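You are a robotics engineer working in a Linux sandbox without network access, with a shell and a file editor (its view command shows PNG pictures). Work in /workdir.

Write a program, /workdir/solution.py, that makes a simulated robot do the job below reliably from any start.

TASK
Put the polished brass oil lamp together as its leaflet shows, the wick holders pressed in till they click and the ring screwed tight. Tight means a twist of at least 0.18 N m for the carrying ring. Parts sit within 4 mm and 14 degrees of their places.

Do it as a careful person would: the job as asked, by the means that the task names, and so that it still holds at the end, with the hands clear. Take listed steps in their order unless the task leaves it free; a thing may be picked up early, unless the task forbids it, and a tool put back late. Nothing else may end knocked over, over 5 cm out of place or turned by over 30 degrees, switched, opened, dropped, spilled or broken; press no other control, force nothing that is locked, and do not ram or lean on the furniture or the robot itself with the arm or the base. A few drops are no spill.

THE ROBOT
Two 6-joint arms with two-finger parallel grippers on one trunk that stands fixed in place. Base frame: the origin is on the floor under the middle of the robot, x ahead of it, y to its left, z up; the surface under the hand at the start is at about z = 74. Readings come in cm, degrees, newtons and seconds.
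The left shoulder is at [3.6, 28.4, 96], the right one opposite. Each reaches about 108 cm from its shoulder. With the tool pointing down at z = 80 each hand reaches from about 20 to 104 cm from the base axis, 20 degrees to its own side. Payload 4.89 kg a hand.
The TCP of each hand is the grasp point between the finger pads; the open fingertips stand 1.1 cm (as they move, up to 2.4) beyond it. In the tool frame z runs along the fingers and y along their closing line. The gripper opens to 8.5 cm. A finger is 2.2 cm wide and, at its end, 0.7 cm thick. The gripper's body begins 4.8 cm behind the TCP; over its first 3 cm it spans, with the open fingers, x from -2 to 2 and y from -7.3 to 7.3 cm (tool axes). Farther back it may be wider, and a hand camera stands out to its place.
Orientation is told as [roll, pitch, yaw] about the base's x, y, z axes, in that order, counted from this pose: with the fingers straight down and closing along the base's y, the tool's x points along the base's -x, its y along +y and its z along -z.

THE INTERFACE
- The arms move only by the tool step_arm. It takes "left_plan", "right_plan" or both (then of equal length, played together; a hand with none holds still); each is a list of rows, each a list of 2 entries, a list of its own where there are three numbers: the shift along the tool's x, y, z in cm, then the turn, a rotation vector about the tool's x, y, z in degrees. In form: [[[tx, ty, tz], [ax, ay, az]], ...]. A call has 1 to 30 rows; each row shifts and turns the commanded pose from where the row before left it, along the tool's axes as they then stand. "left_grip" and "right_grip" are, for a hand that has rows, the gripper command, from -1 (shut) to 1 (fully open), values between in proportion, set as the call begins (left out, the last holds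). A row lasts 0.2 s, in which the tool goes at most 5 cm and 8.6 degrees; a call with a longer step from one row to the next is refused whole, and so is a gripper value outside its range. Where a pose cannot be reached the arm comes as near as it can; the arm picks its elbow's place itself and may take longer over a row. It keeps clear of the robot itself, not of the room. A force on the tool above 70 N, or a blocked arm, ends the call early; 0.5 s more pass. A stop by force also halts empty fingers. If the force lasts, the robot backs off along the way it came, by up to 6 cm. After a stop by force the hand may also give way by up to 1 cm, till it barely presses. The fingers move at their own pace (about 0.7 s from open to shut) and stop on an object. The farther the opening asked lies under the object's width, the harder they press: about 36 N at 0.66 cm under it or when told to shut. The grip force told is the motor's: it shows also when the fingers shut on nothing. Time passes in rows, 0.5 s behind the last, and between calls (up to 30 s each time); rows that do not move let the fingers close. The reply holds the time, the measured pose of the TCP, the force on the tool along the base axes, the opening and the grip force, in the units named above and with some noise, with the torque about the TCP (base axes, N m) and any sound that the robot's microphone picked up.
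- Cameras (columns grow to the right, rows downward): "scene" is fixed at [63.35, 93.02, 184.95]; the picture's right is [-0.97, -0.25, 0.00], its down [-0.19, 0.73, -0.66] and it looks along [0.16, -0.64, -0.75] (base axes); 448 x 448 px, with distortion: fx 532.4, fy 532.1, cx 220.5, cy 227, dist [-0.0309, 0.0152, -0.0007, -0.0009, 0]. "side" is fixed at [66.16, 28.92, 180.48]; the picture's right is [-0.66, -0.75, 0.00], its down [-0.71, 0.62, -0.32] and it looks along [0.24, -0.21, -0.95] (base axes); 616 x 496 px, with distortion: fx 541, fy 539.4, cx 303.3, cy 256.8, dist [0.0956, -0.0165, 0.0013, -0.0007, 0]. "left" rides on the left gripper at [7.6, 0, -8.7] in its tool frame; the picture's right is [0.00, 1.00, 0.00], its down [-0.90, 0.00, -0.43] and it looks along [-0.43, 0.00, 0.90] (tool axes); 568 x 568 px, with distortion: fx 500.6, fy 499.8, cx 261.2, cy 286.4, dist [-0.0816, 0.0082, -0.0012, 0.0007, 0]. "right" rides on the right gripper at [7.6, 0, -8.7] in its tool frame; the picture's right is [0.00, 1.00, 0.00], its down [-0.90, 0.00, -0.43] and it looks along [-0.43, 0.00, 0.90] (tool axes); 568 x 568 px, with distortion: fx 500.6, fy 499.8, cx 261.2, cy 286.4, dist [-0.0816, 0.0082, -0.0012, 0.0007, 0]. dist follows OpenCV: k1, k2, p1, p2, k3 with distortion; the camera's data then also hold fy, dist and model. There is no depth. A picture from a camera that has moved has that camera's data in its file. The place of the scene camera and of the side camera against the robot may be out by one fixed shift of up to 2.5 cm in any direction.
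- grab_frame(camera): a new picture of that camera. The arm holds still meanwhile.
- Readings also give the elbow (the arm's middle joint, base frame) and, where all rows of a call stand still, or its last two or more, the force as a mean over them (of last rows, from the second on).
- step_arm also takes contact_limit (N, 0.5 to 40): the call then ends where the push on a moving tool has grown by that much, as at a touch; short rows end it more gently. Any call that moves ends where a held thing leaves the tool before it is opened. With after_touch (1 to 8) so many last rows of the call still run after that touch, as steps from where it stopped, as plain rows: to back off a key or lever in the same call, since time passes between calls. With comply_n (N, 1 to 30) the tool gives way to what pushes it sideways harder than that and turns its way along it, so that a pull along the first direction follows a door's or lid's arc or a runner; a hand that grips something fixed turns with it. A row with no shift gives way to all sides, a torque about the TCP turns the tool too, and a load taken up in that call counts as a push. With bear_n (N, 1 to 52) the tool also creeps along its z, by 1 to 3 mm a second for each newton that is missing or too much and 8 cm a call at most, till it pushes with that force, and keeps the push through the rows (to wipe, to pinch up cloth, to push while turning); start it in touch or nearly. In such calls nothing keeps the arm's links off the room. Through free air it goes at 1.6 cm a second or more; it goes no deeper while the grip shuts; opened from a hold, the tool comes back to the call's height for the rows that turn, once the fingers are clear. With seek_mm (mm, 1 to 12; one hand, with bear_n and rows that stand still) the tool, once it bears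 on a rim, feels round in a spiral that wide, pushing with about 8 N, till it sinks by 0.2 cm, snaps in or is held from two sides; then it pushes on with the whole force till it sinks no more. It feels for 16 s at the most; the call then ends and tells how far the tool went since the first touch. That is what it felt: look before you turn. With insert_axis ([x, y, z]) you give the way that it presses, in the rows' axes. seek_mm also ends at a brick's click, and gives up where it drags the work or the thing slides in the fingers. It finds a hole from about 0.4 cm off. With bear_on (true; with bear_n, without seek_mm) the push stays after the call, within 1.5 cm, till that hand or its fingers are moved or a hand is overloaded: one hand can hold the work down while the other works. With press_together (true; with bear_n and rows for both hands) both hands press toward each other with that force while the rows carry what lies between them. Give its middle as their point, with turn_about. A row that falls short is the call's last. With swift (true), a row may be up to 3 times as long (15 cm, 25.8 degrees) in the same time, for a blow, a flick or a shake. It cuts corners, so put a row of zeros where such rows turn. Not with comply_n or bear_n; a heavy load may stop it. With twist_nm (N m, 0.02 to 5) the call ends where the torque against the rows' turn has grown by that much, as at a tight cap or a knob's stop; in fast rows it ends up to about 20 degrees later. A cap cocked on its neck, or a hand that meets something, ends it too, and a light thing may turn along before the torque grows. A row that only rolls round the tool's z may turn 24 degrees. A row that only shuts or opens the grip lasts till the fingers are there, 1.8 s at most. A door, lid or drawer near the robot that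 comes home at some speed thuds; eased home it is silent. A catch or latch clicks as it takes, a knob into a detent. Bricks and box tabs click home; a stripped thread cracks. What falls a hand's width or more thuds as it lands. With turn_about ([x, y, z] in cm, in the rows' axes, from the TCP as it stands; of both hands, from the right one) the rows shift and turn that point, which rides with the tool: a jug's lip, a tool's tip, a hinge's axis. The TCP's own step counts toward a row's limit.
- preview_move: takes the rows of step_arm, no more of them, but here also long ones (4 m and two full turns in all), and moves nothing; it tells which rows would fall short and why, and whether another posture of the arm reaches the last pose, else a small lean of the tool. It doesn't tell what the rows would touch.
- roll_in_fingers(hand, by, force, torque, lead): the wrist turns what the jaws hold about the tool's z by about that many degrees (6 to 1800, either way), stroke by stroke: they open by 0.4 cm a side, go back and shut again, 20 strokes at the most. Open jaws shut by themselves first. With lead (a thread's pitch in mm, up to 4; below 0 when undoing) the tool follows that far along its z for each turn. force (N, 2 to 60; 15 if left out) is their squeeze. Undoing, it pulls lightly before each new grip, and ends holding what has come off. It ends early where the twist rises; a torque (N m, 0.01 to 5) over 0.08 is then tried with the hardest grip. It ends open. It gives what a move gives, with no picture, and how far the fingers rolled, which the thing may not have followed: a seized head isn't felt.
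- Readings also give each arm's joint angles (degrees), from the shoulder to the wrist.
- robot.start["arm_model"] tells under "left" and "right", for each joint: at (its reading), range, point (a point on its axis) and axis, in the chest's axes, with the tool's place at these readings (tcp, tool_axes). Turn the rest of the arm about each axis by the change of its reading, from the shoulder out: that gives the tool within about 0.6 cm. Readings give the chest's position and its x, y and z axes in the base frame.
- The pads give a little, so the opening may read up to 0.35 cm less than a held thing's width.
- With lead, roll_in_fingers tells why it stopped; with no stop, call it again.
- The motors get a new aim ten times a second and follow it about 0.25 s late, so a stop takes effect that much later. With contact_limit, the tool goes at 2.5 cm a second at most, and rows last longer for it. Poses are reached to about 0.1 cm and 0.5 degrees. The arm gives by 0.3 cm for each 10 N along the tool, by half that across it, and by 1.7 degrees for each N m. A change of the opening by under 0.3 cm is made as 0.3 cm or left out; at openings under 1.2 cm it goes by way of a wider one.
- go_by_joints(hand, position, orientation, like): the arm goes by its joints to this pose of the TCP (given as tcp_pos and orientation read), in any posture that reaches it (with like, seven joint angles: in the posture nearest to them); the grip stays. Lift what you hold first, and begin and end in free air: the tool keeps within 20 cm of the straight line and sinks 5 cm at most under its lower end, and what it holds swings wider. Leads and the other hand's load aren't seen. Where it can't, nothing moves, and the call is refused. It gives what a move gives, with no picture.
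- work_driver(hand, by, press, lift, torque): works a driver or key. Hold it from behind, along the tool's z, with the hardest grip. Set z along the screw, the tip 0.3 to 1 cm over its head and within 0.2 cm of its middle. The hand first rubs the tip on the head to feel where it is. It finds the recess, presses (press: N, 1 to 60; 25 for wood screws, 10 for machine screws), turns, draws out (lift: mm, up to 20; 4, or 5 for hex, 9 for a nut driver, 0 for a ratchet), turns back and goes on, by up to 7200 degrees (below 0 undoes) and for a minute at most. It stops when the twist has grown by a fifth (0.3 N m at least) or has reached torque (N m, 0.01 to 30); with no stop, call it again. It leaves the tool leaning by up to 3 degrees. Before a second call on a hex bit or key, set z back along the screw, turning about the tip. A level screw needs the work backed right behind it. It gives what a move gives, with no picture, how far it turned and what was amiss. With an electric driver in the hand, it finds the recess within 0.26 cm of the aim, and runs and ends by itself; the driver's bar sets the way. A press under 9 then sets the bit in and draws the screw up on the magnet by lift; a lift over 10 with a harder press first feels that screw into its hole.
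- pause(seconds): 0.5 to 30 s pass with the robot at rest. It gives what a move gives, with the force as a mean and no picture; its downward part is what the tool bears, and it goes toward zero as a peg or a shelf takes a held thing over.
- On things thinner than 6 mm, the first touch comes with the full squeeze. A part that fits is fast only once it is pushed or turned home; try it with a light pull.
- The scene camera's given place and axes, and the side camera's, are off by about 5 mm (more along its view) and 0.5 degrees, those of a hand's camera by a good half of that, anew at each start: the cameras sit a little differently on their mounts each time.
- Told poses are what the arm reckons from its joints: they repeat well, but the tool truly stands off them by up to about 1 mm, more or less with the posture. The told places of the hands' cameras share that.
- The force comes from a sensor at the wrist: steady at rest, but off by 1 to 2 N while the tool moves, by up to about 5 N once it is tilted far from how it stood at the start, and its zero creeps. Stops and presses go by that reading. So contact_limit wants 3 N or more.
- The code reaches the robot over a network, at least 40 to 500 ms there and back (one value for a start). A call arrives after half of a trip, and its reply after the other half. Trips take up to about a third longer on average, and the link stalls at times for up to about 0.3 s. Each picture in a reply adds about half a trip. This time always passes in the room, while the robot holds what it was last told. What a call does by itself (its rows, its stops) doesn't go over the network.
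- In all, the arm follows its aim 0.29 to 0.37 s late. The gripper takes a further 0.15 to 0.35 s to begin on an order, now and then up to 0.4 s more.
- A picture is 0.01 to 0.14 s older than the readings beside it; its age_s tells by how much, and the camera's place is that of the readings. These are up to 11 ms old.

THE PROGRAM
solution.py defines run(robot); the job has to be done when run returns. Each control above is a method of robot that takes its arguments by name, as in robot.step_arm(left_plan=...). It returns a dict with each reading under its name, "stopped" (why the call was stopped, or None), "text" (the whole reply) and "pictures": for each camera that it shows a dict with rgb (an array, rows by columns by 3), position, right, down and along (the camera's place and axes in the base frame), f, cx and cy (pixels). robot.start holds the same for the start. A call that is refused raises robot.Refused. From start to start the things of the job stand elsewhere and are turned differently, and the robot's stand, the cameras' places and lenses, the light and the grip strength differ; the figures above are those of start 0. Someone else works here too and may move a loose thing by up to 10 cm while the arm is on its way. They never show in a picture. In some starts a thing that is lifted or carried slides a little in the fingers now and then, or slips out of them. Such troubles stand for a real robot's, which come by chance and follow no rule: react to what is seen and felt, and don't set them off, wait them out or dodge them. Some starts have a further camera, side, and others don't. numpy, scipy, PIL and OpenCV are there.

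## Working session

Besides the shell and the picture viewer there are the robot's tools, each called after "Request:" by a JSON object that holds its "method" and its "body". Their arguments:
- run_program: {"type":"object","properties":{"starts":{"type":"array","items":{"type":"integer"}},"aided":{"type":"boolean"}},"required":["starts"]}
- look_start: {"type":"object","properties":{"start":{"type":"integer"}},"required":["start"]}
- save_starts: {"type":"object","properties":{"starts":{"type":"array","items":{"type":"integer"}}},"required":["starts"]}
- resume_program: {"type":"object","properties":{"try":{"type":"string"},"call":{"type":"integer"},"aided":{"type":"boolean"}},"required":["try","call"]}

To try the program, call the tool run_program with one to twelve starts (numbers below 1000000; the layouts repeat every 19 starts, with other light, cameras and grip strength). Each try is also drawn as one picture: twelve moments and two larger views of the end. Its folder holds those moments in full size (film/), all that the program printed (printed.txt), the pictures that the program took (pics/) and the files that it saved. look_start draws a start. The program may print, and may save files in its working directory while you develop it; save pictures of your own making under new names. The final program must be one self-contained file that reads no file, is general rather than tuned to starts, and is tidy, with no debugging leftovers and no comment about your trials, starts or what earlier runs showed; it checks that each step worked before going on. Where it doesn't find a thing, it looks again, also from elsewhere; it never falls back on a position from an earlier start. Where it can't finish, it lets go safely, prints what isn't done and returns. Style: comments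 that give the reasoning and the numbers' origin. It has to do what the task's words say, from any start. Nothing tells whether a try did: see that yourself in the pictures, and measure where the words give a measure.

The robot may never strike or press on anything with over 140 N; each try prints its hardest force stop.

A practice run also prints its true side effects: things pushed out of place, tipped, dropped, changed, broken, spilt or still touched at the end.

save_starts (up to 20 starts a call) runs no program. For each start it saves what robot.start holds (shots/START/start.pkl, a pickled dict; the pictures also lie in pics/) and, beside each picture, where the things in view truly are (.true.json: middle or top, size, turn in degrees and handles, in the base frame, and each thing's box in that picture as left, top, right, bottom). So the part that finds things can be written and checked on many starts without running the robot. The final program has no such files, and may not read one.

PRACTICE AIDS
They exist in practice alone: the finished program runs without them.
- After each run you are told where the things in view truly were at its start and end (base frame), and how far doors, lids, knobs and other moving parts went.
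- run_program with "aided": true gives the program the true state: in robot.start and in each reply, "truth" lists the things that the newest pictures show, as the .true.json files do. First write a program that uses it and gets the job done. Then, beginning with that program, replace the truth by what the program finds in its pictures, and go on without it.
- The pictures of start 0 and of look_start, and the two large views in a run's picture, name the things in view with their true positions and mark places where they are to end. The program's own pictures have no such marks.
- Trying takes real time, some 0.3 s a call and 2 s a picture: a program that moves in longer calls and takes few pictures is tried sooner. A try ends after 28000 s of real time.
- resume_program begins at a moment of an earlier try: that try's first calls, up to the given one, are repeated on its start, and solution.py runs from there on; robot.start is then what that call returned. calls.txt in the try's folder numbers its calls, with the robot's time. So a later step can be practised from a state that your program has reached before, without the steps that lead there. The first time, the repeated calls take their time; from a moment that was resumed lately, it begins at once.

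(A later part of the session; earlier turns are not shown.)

Request:
{"method": "run_program", "body": {"starts": [1,2,3,4], "aided": true}}

```text
start 1: the program ran to its end; ended at 967 s after 472 calls; force stops 0; side effects: none; picture: runs/011_start1/film.png
truly, at the start (base frame, cm): baluster middle [73.5, 24.7, 76.3], turned -8.0 degrees; drip pan middle [89.0, 21.4, 74.9], turned 1.0 degrees; shade bracket middle [85.4, 36.3, 74.7], turned -161.0 degrees; oil font middle [65.3, -0.4, 75.8], turned 92.0 degrees; font lid middle [65.0, 23.9, 76.1], turned -167.0 degrees; lamp shade middle [85.0, -29.2, 78.6], turned -90.0 degrees; lamp shade middle [85.0, -34.8, 78.6], turned -90.0 degrees; wick holder middle [80.1, -5.0, 74.7], turned 43.0 degrees; wick holder middle [62.0, -22.2, 74.7], turned 87.0 degrees; wick holder middle [73.7, -7.0, 74.7], turned -65.0 degrees; wick holder middle [92.2, -19.5, 74.7], turned 153.0 degrees; carrying ring middle [82.5, -11.8, 74.9], turned -108.0 degrees; lamp foot middle [81.0, 5.0, 83.5], turned -90.0 degrees
truly, at the end (base frame, cm): baluster middle [81.0, 4.9, 78.9], turned -24.0 degrees; drip pan middle [81.0, 4.9, 82.1], turned -16.0 degrees; shade bracket middle [81.0, 5.0, 83.7], turned 89.0 degrees; oil font middle [81.0, 4.9, 86.2], turned 89.0 degrees; font lid middle [81.0, 4.9, 90.1], turned 178.0 degrees; lamp shade middle [85.0, -29.2, 78.6], turned -90.0 degrees; lamp shade middle [85.0, -34.8, 78.6], turned -90.0 degrees; wick holder middle [80.1, -5.0, 74.7], turned 43.0 degrees; wick holder middle [62.1, -22.2, 74.7], turned 177.0 degrees; wick holder middle [85.1, 8.8, 88.5], turned 124.0 degrees; wick holder middle [92.2, -19.5, 74.7], turned 153.0 degrees; carrying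 ring middle [81.0, 4.9, 94.9], turned -144.0 degrees
100 oil font: it is not where it was
342 wick holder: it did not click
428 wick holder: it did not click
460 wick holder: it slid too far in the fingers
470 Stopped: no hand can get the wick holder to its place. Not on the lamp: wick holder, wick holder, wick holder, lamp shade, lamp shade.

start 2: the program ran to its end; ended at 920 s after 421 calls; force stops 0; side effects: none; picture: runs/011_start2/film.png
truly, at the start (base frame, cm): baluster middle [63.4, 15.0, 76.3], turned -5.0 degrees; drip pan middle [77.7, 32.7, 74.9], turned 90.0 degrees; shade bracket middle [81.9, 49.3, 74.7], turned -25.0 degrees; oil font middle [87.2, -0.5, 75.8], turned -91.0 degrees; font lid middle [67.8, 47.5, 76.1], turned -121.0 degrees; lamp shade middle [85.0, -19.2, 78.6], turned -90.0 degrees; lamp shade middle [85.0, -24.8, 78.6], turned -90.0 degrees; wick holder middle [95.9, 10.4, 74.7], turned 146.0 degrees; wick holder middle [68.9, 11.1, 74.7], turned 70.0 degrees; wick holder middle [67.9, 20.9, 74.7], turned 6.0 degrees; wick holder middle [82.4, -12.7, 74.7], turned 90.0 degrees; carrying ring middle [74.1, 0.1, 74.9], turned -68.0 degrees; lamp foot middle [81.0, 15.0, 83.5], turned -90.0 degrees
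truly, at the end (base frame, cm): baluster middle [81.1, 14.9, 78.9], turned -3.0 degrees; drip pan middle [81.0, 14.9, 82.1], turned 74.0 degrees; shade bracket middle [80.9, 14.9, 83.7], turned -91.0 degrees; oil font middle [81.0, 15.0, 86.2], turned 179.0 degrees; lamp shade middle [85.0, -19.2, 78.6], turned -90.0 degrees; lamp shade middle [85.0, -24.8, 78.6], turned -90.0 degrees; wick holder middle [85.0, 18.9, 88.5], turned 125.0 degrees; wick holder middle [69.0, 11.1, 74.7], turned -20.0 degrees; wick holder middle [67.9, 20.9, 74.7], turned 6.0 degrees; wick holder middle [84.9, 10.9, 88.5], turned -121.0 degrees; carrying ring middle [81.0, 15.0, 94.9], turned 39.0 degrees
172 carrying ring: no free way for the left hand
410 wick holder: it slid too far in the fingers
419 Stopped: no hand can get the wick holder to its place. Not on the lamp: wick holder, wick holder, lamp shade, lamp shade.

start 3: the program ran to its end; ended at 1361 s after 632 calls; force stops 0; side effects: none; picture: runs/011_start3/film.png
truly, at the start (base frame, cm): baluster middle [74.9, 33.6, 76.3], turned 36.0 degrees; drip pan middle [92.0, 32.1, 74.9], turned -119.0 degrees; shade bracket middle [62.2, 42.2, 74.7], turned -103.0 degrees; oil font middle [90.4, -13.7, 75.8], turned 15.0 degrees; font lid middle [68.8, 11.0, 76.1], turned 116.0 degrees; lamp shade middle [85.0, -24.2, 78.6], turned -90.0 degrees; lamp shade middle [85.0, -29.8, 78.6], turned -90.0 degrees; wick holder middle [81.0, -15.3, 74.7], turned -15.0 degrees; wick holder middle [75.0, -7.4, 74.7], turned 98.0 degrees; wick holder middle [64.5, -25.0, 74.7], turned 88.0 degrees; wick holder middle [71.6, -4.4, 74.7], turned 91.0 degrees; carrying ring middle [61.0, 21.1, 74.9], turned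 68.0 degrees; lamp foot middle [81.0, 10.0, 83.5], turned -90.0 degrees
truly, at the end (base frame, cm): baluster middle [81.1, 9.9, 78.9], turned -111.0 degrees; drip pan middle [81.0, 10.0, 82.1], turned -136.0 degrees; shade bracket middle [81.0, 10.0, 83.7], turned -92.0 degrees; oil font middle [81.0, 10.0, 86.2], turned -2.0 degrees; font lid middle [81.0, 10.0, 90.1], turned 114.0 degrees; lamp shade middle [85.0, -24.2, 78.6], turned -90.0 degrees; lamp shade middle [85.0, -29.8, 78.6], turned -90.0 degrees; wick holder middle [81.0, -15.3, 74.7], turned -15.0 degrees; wick holder middle [75.0, -7.4, 74.7], turned 98.0 degrees; wick holder middle [64.5, -25.0, 74.7], turned 88.0 degrees; wick holder middle [67.9, 21.9, 74.7], turned 90.0 degrees; carrying ring middle [81.1, 10.0, 94.9], turned 40.0 degrees
45 baluster: stopped in row 5 (left hand): the held thing left the tool; the commanded pose is now the measured one
181 carrying ring: stopped in row 5 (left hand): the held thing left the tool; the commanded pose is now the measured one
194 carrying ring: stopped in row 4 (left hand): the held thing left the tool; the commanded pose is now the measured one
364 wick holder: it did not click
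420 wick holder: it did not click
475 wick holder: it did not click
630 Stopped: the wick holder would not go on. Not on the lamp: wick holder, wick holder, wick holder, wick holder, lamp shade, lamp shade.

start 4: the program ran to its end; ended at 716 s after 374 calls; force stops 0; side effects: none; picture: runs/011_start4/film.png
truly, at the start (base frame, cm): baluster middle [68.1, 51.3, 76.3], turned 77.0 degrees; drip pan middle [91.7, 33.3, 74.9], turned 171.0 degrees; shade bracket middle [90.9, 46.2, 74.7], turned -19.0 degrees; oil font middle [82.3, -2.9, 75.8], turned -6.0 degrees; font lid middle [82.0, 59.5, 76.1], turned 147.0 degrees; lamp shade middle [85.0, -19.2, 78.6], turned -90.0 degrees; lamp shade middle [85.0, -24.8, 78.6], turned -90.0 degrees; wick holder middle [92.9, -1.1, 74.7], turned -120.0 degrees; wick holder middle [64.8, 21.6, 74.7], turned -14.0 degrees; wick holder middle [79.2, -12.4, 74.7], turned -61.0 degrees; wick holder middle [61.8, -11.7, 74.7], turned -158.0 degrees; carrying ring middle [66.6, 4.8, 74.9], turned -161.0 degrees; lamp foot middle [81.0, 15.0, 83.5], turned -90.0 degrees
truly, at the end (base frame, cm): baluster middle [81.0, 15.1, 78.9], turned 47.0 degrees; drip pan middle [81.0, 15.0, 82.1], turned 158.0 degrees; shade bracket middle [81.0, 14.9, 83.7], turned -91.0 degrees; oil font middle [81.0, 15.0, 86.2], turned -1.0 degrees; font lid middle [81.0, 15.0, 90.1], turned 104.0 degrees; lamp shade middle [85.0, -19.2, 78.6], turned -90.0 degrees; lamp shade middle [85.0, -24.8, 78.6], turned -90.0 degrees; wick holder middle [93.1, -1.2, 74.7], turned -29.0 degrees; wick holder middle [85.0, 18.9, 88.5], turned 139.0 degrees; wick holder middle [79.2, -12.4, 74.7], turned -61.0 degrees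; wick holder middle [61.8, -11.7, 74.7], turned -158.0 degrees; carrying ring middle [81.0, 14.9, 94.9], turned -142.0 degrees
366 wick holder: it slid too far in the fingers
372 Stopped: no hand can get the wick holder to its place. Not on the lamp: wick holder, wick holder, wick holder, lamp shade, lamp shade.
```

```bash
cd /workdir; awk '/CARRY carrying/{f=1} f' runs/011_start1/log.txt | grep -v "^[0-9]* [0-9.]* [LR] 1 {'grip'" | cut -c1-250 | awk '/turn 0/{f=1} f' | grep -E "^#|picture" | head -150
```

```text
#   turn 0 None 0.58 [-4.7  3.1  2. ] [0.14, -0.15, 0.05] -99.4
#   turn 1 None 0.46 [0.6 3.3 2.6] [-0.02, -0.3, 0.04] -99.7
#   turn 2 None 0.26 [-4.   3.6  3. ] [0.0, -0.24, 0.05] -100.1
#   turn 3 None 0.12 [3.8 1.6 2.6] [-0.01, -0.27, 0.03] -100.3
#   turn 4 None -0.02 [-3.3 -0.6  2.5] [0.03, -0.22, 0.03] -100.0
#   turn 5 None -0.25 [3.  0.1 1.9] [0.02, -0.22, 0.04] -100.5
#   turn 6 None -0.44 [-1.6  1.2  3.9] [0.01, -0.22, 0.03] -100.2
#   turn 7 None -0.71 [ 2.9 -1.3  2.6] [0.05, -0.22, 0.05] -100.3
#   turn 8 None -0.85 [-3.3  2.6  3.2] [0.1, -0.08, 0.03] -100.1
#   turn 9 None -0.96 [ 2.3 -0.9  2.7] [0.01, -0.28, 0.03] -100.0
#   turn 10 None -1.1 [-2.6  1.5  3.4] [0.02, -0.26, 0.04] -99.8
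#   turn 11 None -1.31 [ 2.  -1.4  2.7] [0.05, -0.3, 0.04] -100.1
#   turn 12 stopped in row 9 (left hand): the torque grew by the amount  -1.41 [ 0.6 -0.7  0.5] [0.07, 0.04, -0.12] 6.6
#   twist -0.08 0.01 7.0 -1.41 
#   twist 0.11 0.01 4.5 -1.41 
#   twist 0.097 0.01 1.5 -1.41 
#   twist 0.117 0.01 -1.5 -1.41 
#   twist 0.127 0.01 -4.5 -1.41 
#   twist 0.14 0.01 -7.7 -1.41 
#   twist 0.157 0.01 -10.5 -1.41 
#   twist 0.18 0.01 -13.6 -1.41 
#   twist 0.13 0.01 -16.5 -1.41 
#   twist 0.153 0.01 -19.7 -1.42 
#   twist 0.13 0.01 -22.6 -1.42 
#   twist 0.267 0.01 -25.4 -1.42 
#   twist 0.29 0.01 -28.4 -1.42 
#   twist 0.24 0.01 -31.3 -1.42 
#   twist 0.333 0.01 -34.4 -1.42 
308 picture left ['OFF carrying ring [ 0.14  0.05 -1.43] tilt +0 true [80.9, 4.9, 94.9] t0 y-144.0', 'UNKNOWN oil lamp leaflet [111.7, 11.9, 87.3] t0 y-104.0']
#   seated [ 0.2  0.   0.2  0.6 -0.3 -1.1] [-0. -0.  0.] 0.02 130
#   == state carrying ring at call 308
#   CARRY wick holder left grip 0 h-65 l-8 > h-46 l82 1.9 [73.75 -7.07 74.74] [85.12  8.89 87.01]
310 picture left ['OFF carrying ring [ 0.16  0.07 -1.42] tilt +0 true [80.9, 4.9, 94.9] t0 y-144.0', 'UNKNOWN oil lamp leaflet [111.7, 11.9, 87.3] t0 y-104.0']
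#   seen wick holder [-0.    0.01  0.  ] 0.98 82
#   down None [ 0.09  0.02 -0.07]
317 picture left ['HELD wick holder [-0.03 -0.07 -0.05] tilt +0', 'OFF carrying ring [ 0.16  0.07 -1.42] tilt +0 true [80.9, 4.9, 94.9] t0 y-144.0', 'UNKNOWN oil lamp leaflet [111.7, 11.9, 87.3] t0 y-104.0']
#   held 1.49 [ 0.02  0.06 -0.02] [-0.   -0.08 -0.  ] (0.75, 104)
322 picture right ['HELD wick holder [-0.05  0.08 -0.03] tilt -0', 'OFF carrying ring [ 0.16  0.07 -1.42] tilt +0 true [80.9, 4.9, 94.9] t0 y-144.0', 'UNKNOWN oil lamp leaflet [111.7, 11.9, 87.3] t0 y-104.0']
323 picture left ['HELD wick holder [-0.05  0.08 -0.03] tilt -0', 'OFF carrying ring [ 0.16  0.07 -1.42] tilt +0 true [80.9, 4.9, 94.9] t0 y-144.0', 'UNKNOWN oil lamp leaflet [111.7, 11.9, 87.3] t0 y-104.0']
#   lined [ 0.02  0.01 -0.07] [-0.15 -0.11 -0.12] [array([-0.2,  0.6,  0.4, -0. ,  0. ,  0. ]), array([0.6, 0.5, 0.7, 0.1, 0.2, 0.5])] [array([  0.8, 102. ]), array([  0.66, 232.  ]), array([0.89, 9.  ]), array([  0.87, 189.  ])]
#   settled [ 0.   -0.02  1.48] [-0.2  3.4 -2.6]
#   lowered [-0.04  0.01  0.17] [ 0.2  3.5 -1.2]
#   press [-0.04  0.01  0.17] [0.4 0.1 1.4] 
#   press [-0.06  0.01  0.17] [0.27 0.18 2.95] 
#   press [-0.06  0.01  0.16] [0.29 0.19 5.14] 
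#   press [-0.02 -0.02  0.16] [-0.92  1.03  7.42] 
#   press [-0.02 -0.02  0.15] [0.33 0.22 9.91] 
#   press [0.   0.01 0.14] [-0.52 -0.79 12.29] 
#   press [-0.02  0.02  0.13] [ 0.57  0.18 14.62] 
#   press [0.   0.   0.13] [-0.74  1.09 16.96] 
#   press [-0.03  0.    0.12] [ 0.77  0.13 19.04] 
#   press [-0.03 -0.01  0.1 ] [-0.46  1.11 21.26] 
#   press [-0.03  0.02  0.08] [ 0.11 -0.72 23.35] 
#   press [ 0.   -0.01 -0.04] [ 0.6   0.21 23.34] 
#   press [ 0.01 -0.04 -0.08] [ 0.11  0.6  24.71] 
#   press [ 0.02 -0.02 -0.09] [ 0.38 -1.08 25.54] 
#   eased [ 0.06 -0.05 -0.21] [ 0.44 -0.16  2.61]
# wick holder: it did not click
347 picture left ['HELD wick holder [-0.15  0.28 -0.03] tilt -3', 'OFF carrying ring [ 0.16  0.13 -1.44] tilt +0 true [80.9, 4.9, 94.9] t0 y-144.0', 'UNKNOWN oil lamp leaflet [111.7, 11.9, 87.3] t0 y-104.0']
#   swept 0.31 [-0.34 -0.01 -0.06] [ 0.    0.32 -0.02] 0.18095238095238095 (0.5670103092783505, 97)
#   lined [-0.14  0.33  0.01] [-0.29 -0.14 -0.02] [array([0., 0., 0., 0., 0., 0.])] [array([ 0.57, 97.  ])]
349 picture left ['HELD wick holder [ 0.02  0.01 -0.02] tilt -2', 'OFF carrying ring [ 0.16  0.13 -1.44] tilt +0 true [80.9, 4.9, 94.9] t0 y-144.0', 'UNKNOWN oil lamp leaflet [111.7, 11.9, 87.3] t0 y-104.0']
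#   lined [-0.02 -0.01  0.02] [-0.26 -0.13  0.06] [array([ 0.2,  0.5, -0. ,  0.1,  0.1,  0. ])] [array([ 0.62, 96.  ])]
#   settled [ 0.02 -0.05  0.55] [ 1.  -0.8  0.6]
#   lowered [ 0.04 -0.03 -0.01] [ 0.8 -0.8  1.8]
#   CARRY wick holder left grip 0 h-65 l-8 > h-46 l82 2.8 [73.75 -7.07 74.74] [85.14  8.92 86.99]
356 picture left ['OFF carrying ring [ 0.16  0.13 -1.44] tilt +0 true [80.9, 4.9, 94.9] t0 y-144.0', 'UNKNOWN oil lamp leaflet [111.7, 11.9, 87.3] t0 y-104.0']
#   seen wick holder [0.08 0.01 0.  ] 0.98 80
#   down None [-0.    0.01  0.  ]
362 picture left ['HELD wick holder [ 0.03 -0.04  0.04] tilt +0', 'OFF carrying ring [ 0.16  0.13 -1.44] tilt +0 true [80.9, 4.9, 94.9] t0 y-144.0', 'UNKNOWN oil lamp leaflet [111.7, 11.9, 87.3] t0 y-104.0']
#   held 1.49 [ 0.03  0.03 -0.02] [ 0.73 -0.06  0.  ] (0.7333333333333333, 105)
367 picture right ['HELD wick holder [ 0.03  0.06 -0.06] tilt -1', 'OFF carrying ring [ 0.16  0.13 -1.44] tilt +0 true [80.9, 4.9, 94.9] t0 y-144.0', 'UNKNOWN oil lamp leaflet [111.7, 11.9, 87.3] t0 y-104.0']
368 picture left ['HELD wick holder [ 0.03  0.06 -0.06] tilt -1', 'OFF carrying ring [ 0.16  0.13 -1.44] tilt +0 true [80.9, 4.9, 94.9] t0 y-144.0', 'UNKNOWN oil lamp leaflet [111.7, 11.9, 87.3] t0 y-104.0']
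#   lined [ 0.   -0.02 -0.08] [ 0.09 -0.05  0.06] [array([-0.3, -0. ,  0.6, -0.2, -0. ,  0. ]), array([0.7, 0.5, 0.7, 0.1, 0.2, 0.3])] [array([  0.8, 105. ]), array([  0.68, 230.  ]), array([ 1., 10.]), array([  0.85, 189.  ])]
#   settled [ 0.03 -0.02  1.4 ] [-0.2  3.3 -3.4]
#   lowered [ 0.02 -0.02  0.19] [-0.2  3.2 -1.7]
#   press [ 0.02 -0.02  0.19] [ 0.  -0.1  1.7] 
#   press [ 0.01 -0.02  0.18] [ 0.15 -0.26  3.43] 
#   press [ 0.01 -0.01  0.18] [ 0.44 -0.15  5.84] 
#   press [-0.01 -0.01  0.17] [ 0.32 -0.16  7.61] 
#   press [ 0.02 -0.03  0.17] [-0.94  0.79  9.96] 
#   press [ 0.   -0.03  0.16] [ 0.34  0.04 12.31] 
#   press [ 0.02 -0.03  0.15] [-1.05  1.06 14.69] 
#   press [ 0.   -0.02  0.14] [ 0.51  0.05 17.09] 
#   press [ 0.   -0.01  0.13] [-0.14 -1.1  19.12] 
#   press [ 0.01 -0.03  0.13] [-0.59  0.76 21.26] 
#   press [ 0.01 -0.04  0.11] [-0.96  1.05 23.09] 
#   press [-0.03 -0.04  0.1 ] [ 0.95 -0.24 24.89] 
#   press [-0.01 -0.   -0.02] [-1.4   0.32 25.2 ] heard: snap
#   eased [ 0.   -0.01  0.03] [-1.65  1.43  1.15]
392 picture left ['OFF carrying ring [ 0.14  0.14 -1.45] tilt +0 true [80.9, 4.9, 94.9] t0 y-144.0', 'UNKNOWN oil lamp leaflet [111.7, 11.9, 87.3] t0 y-104.0']
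#   seated [ 0.3  0.2  0.3 -0.2  0.   1.3] [-0.   -0.    0.01] 0.65 84
#   == state wick holder at call 392
#   CARRY wick holder right grip 0 h87 l-12 > h45 l78 2.4 [ 61.98 -22.26  74.74] [85.    1.07 86.99]
394 picture right ['OFF carrying ring [ 0.11  0.2  -1.43] tilt +0 true [80.9, 4.9, 94.9] t0 y-144.0', 'UNKNOWN oil lamp leaflet [111.7, 11.9, 87.3] t0 y-104.0']
#   seen wick holder [-0.03  0.08  0.  ] 0.96 80
#   down None [-0.01 -0.   -0.03]
400 picture right ['HELD wick holder [ 0.03  0.07 -0.08] tilt +0', 'OFF carrying ring [ 0.11  0.2  -1.43] tilt +0 true [80.9, 4.9, 94.9] t0 y-144.0', 'UNKNOWN oil lamp leaflet [111.7, 11.9, 87.3] t0 y-104.0']
#   held 1.49 [ 0.03  0.07 -0.02] [ 0.73  0.22 -0.  ] (0.8446601941747572, 103)
405 picture left ['HELD wick holder [-0.06 -0.01  0.03] tilt -1', 'OFF carrying ring [ 0.11  0.2  -1.43] tilt +0 true [80.9, 4.9, 94.9] t0 y-144.0', 'UNKNOWN oil lamp leaflet [111.7, 11.9, 87.3] t0 y-104.0']
406 picture right ['HELD wick holder [-0.06 -0.01  0.03] tilt -1', 'OFF carrying ring [ 0.11  0.2  -1.43] tilt +0 true [80.9, 4.9, 94.9] t0 y-144.0', 'UNKNOWN oil lamp leaflet [111.7, 11.9, 87.3] t0 y-104.0']
#   lined [-0.14 -0.22 -0.06] [ 0.12 -0.01 -1.44] [array([-0.3,  0.2, -0.1, -0.1,  0. ,  0. ]), array([-0.7, -0.6,  0.2,  0.6, -0.4,  0.4])] [array([  0.79, 101.  ]), array([  0.63, 218.  ]), array([ 1., 10.]), array([  0.66, 177.  ])]
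#   settled [0.   0.03 1.44] [0.4 2.8 0.8]
#   lowered [ 0.   -0.01  0.22] [0.9 2.5 1.5]
#   press [ 0.   -0.01  0.22] [ 0.5 -0.3  0.7] 
#   press [ 0.02 -0.    0.22] [-0.73 -1.82  2.21] 
#   press [ 0.01 -0.01  0.21] [ 0.29 -0.62  4.37] 
#   press [ 0.   -0.01  0.2 ] [ 0.48 -0.29  6.43] 
#   press [ 0.01 -0.    0.19] [-0.81 -1.77  8.34] 
#   press [-0.01 -0.02  0.18] [ 0.54 -0.46 10.18] 
#   press [ 0.01 -0.04  0.18] [-0.28  0.5  11.95] 
#   press [ 0.01 -0.02  0.17] [-1.09 -1.85 13.92] 
#   press [ 0.01 -0.02  0.14] [ 0.74 -0.25 15.65] 
#   press [ 0.02 -0.04  0.13] [-0.07  0.64 17.4 ] 
#   press [ 0.02 -0.03  0.12] [-0.53 -1.4  19.38] 
#   press [ 0.   -0.03  0.11] [ 0.92 -0.15 21.08] 
#   press [ 0.02 -0.03  0.09] [-1.03 -0.32 22.69] 
#   press [ 0.02 -0.02  0.05] [-0.27 -1.05 22.76] 
#   eased [ 0.01 -0.08 -0.06] [ 0.6  -0.31  3.38]
# wick holder: it did not click
431 picture right ['HELD wick holder [-0.05 -0.19  0.08] tilt -1', 'OFF carrying ring [-0.04  0.02 -1.49] tilt +0 true [81.0, 4.9, 94.9] t0 y-144.0', 'UNKNOWN oil lamp leaflet [111.7, 11.9, 87.3] t0 y-104.0']
#   lined [-0.03 -0.23 -0.01] [ 0.8  -0.04 -0.33] [array([-0.2, -0.5,  1.7, -0.5,  0.3,  0. ])] [array([  0.69, 109.  ])]
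#   settled [0.02 0.01 0.62] [-0.4 -1.4 -1.1]
#   lowered [0.03 0.   0.1 ] [ 0.  -1.8 -0.2]
#   CARRY wick holder right grip 0 h87 l-12 > h44 l78 3.1 [ 61.98 -22.26  74.74] [84.86  0.8  86.92]
437 picture right ['OFF carrying ring [-0.04  0.02 -1.49] tilt +0 true [81.0, 4.9, 94.9] t0 y-144.0', 'UNKNOWN oil lamp leaflet [111.7, 11.9, 87.3] t0 y-104.0']
#   seen wick holder [-0.    0.06  0.  ] 0.95 81
#   down None [-0.07  0.03  0.02]
443 picture right ['HELD wick holder [ 0.02  0.07 -0.01] tilt +0', 'OFF carrying ring [-0.04  0.02 -1.49] tilt +0 true [81.0, 4.9, 94.9] t0 y-144.0', 'UNKNOWN oil lamp leaflet [111.7, 11.9, 87.3] t0 y-104.0']
#   held 1.49 [ 0.02  0.06 -0.03] [ 0.67  0.15 -0.  ] (0.7850467289719626, 107)
446 picture left ['HELD wick holder [ 0.02 -0.05  0.06] tilt -1', 'OFF carrying ring [-0.04  0.02 -1.49] tilt +0 true [81.0, 4.9, 94.9] t0 y-144.0', 'UNKNOWN oil lamp leaflet [111.7, 11.9, 87.3] t0 y-104.0']
447 picture right ['HELD wick holder [-0.08 -0.05  0.06] tilt -1', 'OFF carrying ring [-0.04  0.02 -1.49] tilt +0 true [81.0, 4.9, 94.9] t0 y-144.0', 'UNKNOWN oil lamp leaflet [111.7, 11.9, 87.3] t0 y-104.0']
#   lined [0.12 0.1  0.14] [-0.15  0.26  0.72] [array([ 0.2,  0.4,  0.1, -0.1, -0.1,  0. ]), array([-0.5, -0.4,  0.1,  0.3, -0. ,  0.3])] [array([ 0.74, 98.  ]), array([  0.33, 214.  ]), array([ 1., 15.]), array([  0.51, 173.  ])]
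#   settled [-0.04 -0.02  1.42] [0.2 2.5 0.6]
#   lowered [-0.03 -0.09  0.63] [-0.1  2.3  1.2]
455 picture left ['HELD wick holder [-0.01 -0.1   0.03] tilt -1', 'OFF carrying ring [-0.01  0.04 -1.3 ] tilt +0 true [81.0, 4.9, 94.9] t0 y-144.0', 'UNKNOWN oil lamp leaflet [111.7, 11.9, 87.3] t0 y-104.0']
456 picture right ['HELD wick holder [-0.01 -0.1   0.03] tilt -1', 'OFF carrying ring [-0.01  0.04 -1.3 ] tilt +0 true [81.0, 4.9, 94.9] t0 y-144.0', 'UNKNOWN oil lamp leaflet [111.7, 11.9, 87.3] t0 y-104.0']
#   lined [0.14 0.65 1.78] [-0.01  0.02  0.06] [array([-0.3,  0.5,  0.1, -0. , -0. ,  0. ]), array([-0.2,  0.1,  0.5, -0.1, -0. ,  0.1])] [array([ 0.63, 62.  ]), array([  0.01, 167.  ]), array([0., 0.]), array([  0.11, 196.  ])]
459 picture left ['OFF baluster [-0.12  0.1   0.5 ] tilt +0 true [81.0, 4.9, 78.9] t0 y-24.0', 'OFF drip pan [-0.12  0.1   0.92] tilt +0 true [81.0, 4.9, 82.1] t0 y-16.0', 'OFF shade bracket [-0.13 -0.    1.13] tilt +0 true [81.0, 5.0, 83.7] t0 y89.0
460 picture right ['OFF baluster [-0.12  0.1   0.5 ] tilt +0 true [81.0, 4.9, 78.9] t0 y-24.0', 'OFF drip pan [-0.12  0.1   0.92] tilt +0 true [81.0, 4.9, 82.1] t0 y-16.0', 'OFF shade bracket [-0.13 -0.    1.13] tilt +0 true [81.0, 5.0, 83.7] t0 y89.
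#   lined [ 1.12  3.11 28.77] [-0.03  0.13  0.09] [array([ 0.1, -0.2, -0.1, -0.1, -0. ,  0. ]), array([0., 0., 0., 0., 0., 0.])] [array([ 0.76, 99.  ]), array([0., 0.]), array([0., 0.]), array([0., 0.])]
# wick holder: it slid too far in the fingers
463 picture right ['OFF baluster [-0.7   0.11  9.58] tilt +2 true [81.0, 4.9, 78.9] t0 y-24.0', 'OFF drip pan [-1.09  0.13 15.93] tilt +2 true [81.0, 4.9, 82.1] t0 y-16.0', 'OFF shade bracket [-1.28  0.03 19.1 ] tilt +2 true [81.0, 5.0, 83.7] t0 y89.
#   lined [-0.01 -0.01  0.02] [ 0.67 -0.03 -0.38] [array([ 0. , -0.4, -0.1, -0.5,  0.3,  0. ])] [array([  0.85, 103.  ])]
#   settled [-0.08 -0.02  0.59] [-0.4 -1.4 -0.8]
#   lowered [0.01 0.05 0.06] [-0.9 -1.8  0.2]
# Stopped: no hand can get the wick holder to its place. Not on the lamp: wick holder, wick holder, wick holder, lamp shade, lamp shade.
```

```bash
cd /workdir; ls dev runs; wc -l dev/m*.py; cat dev/mk.sh 2>/dev/null || cat mk.sh
```

```text
dev:
base0.py
dbg.py
e1.py
e2.py
e3.py
e4.py
e5.py
geomfit.py
grid.py
kin0.py
lib.py
m0_head.py
m1_mesh.py
m2_parts.py
m3_vision.py
m4_robot.py
m5_find.py
m6_arms.py
m7_plan.py
m8_bench.py
m9_job.py
mk.sh
mont.py
t_detect.py
t_plan.py

runs:
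002_start0
003_start0
004_start0
005_start0
006_start0
007_start0
007_start1
007_start10
007_start11
007_start2
007_start3
007_start4
007_start5
007_start6
007_start7
007_start8
007_start9
008_start1
009_start1
010_start1
011_start1
011_start2
011_start3
011_start4
   85 dev/m0_head.py
   94 dev/m1_mesh.py
  107 dev/m2_parts.py
  298 dev/m3_vision.py
  167 dev/m4_robot.py
  147 dev/m5_find.py
  168 dev/m6_arms.py
  175 dev/m7_plan.py
  196 dev/m8_bench.py
  353 dev/m9_job.py
   17 dev/mont.py
 1807 total
#!/bin/bash
# mk.sh extra.py [state.pkl] : debugging build
cd /workdir/dev; cat m[0-9]_*.py dbg.py > ../solution.py
if [ -n "$2" ]; then python3 -c "
import pickle,base64,zlib
print('STATE=pickle.loads(__import__(\"zlib\").decompress(__import__(\"base64\").b64decode(%r)))'%base64.b64encode(zlib.compress(open('$2','rb').read())))" >> ../solution.py; else echo 'STATE=None' >> ../solution.py; fi
cat $1 >> ../solution.py; python3 -m py_compile ../solution.py
```

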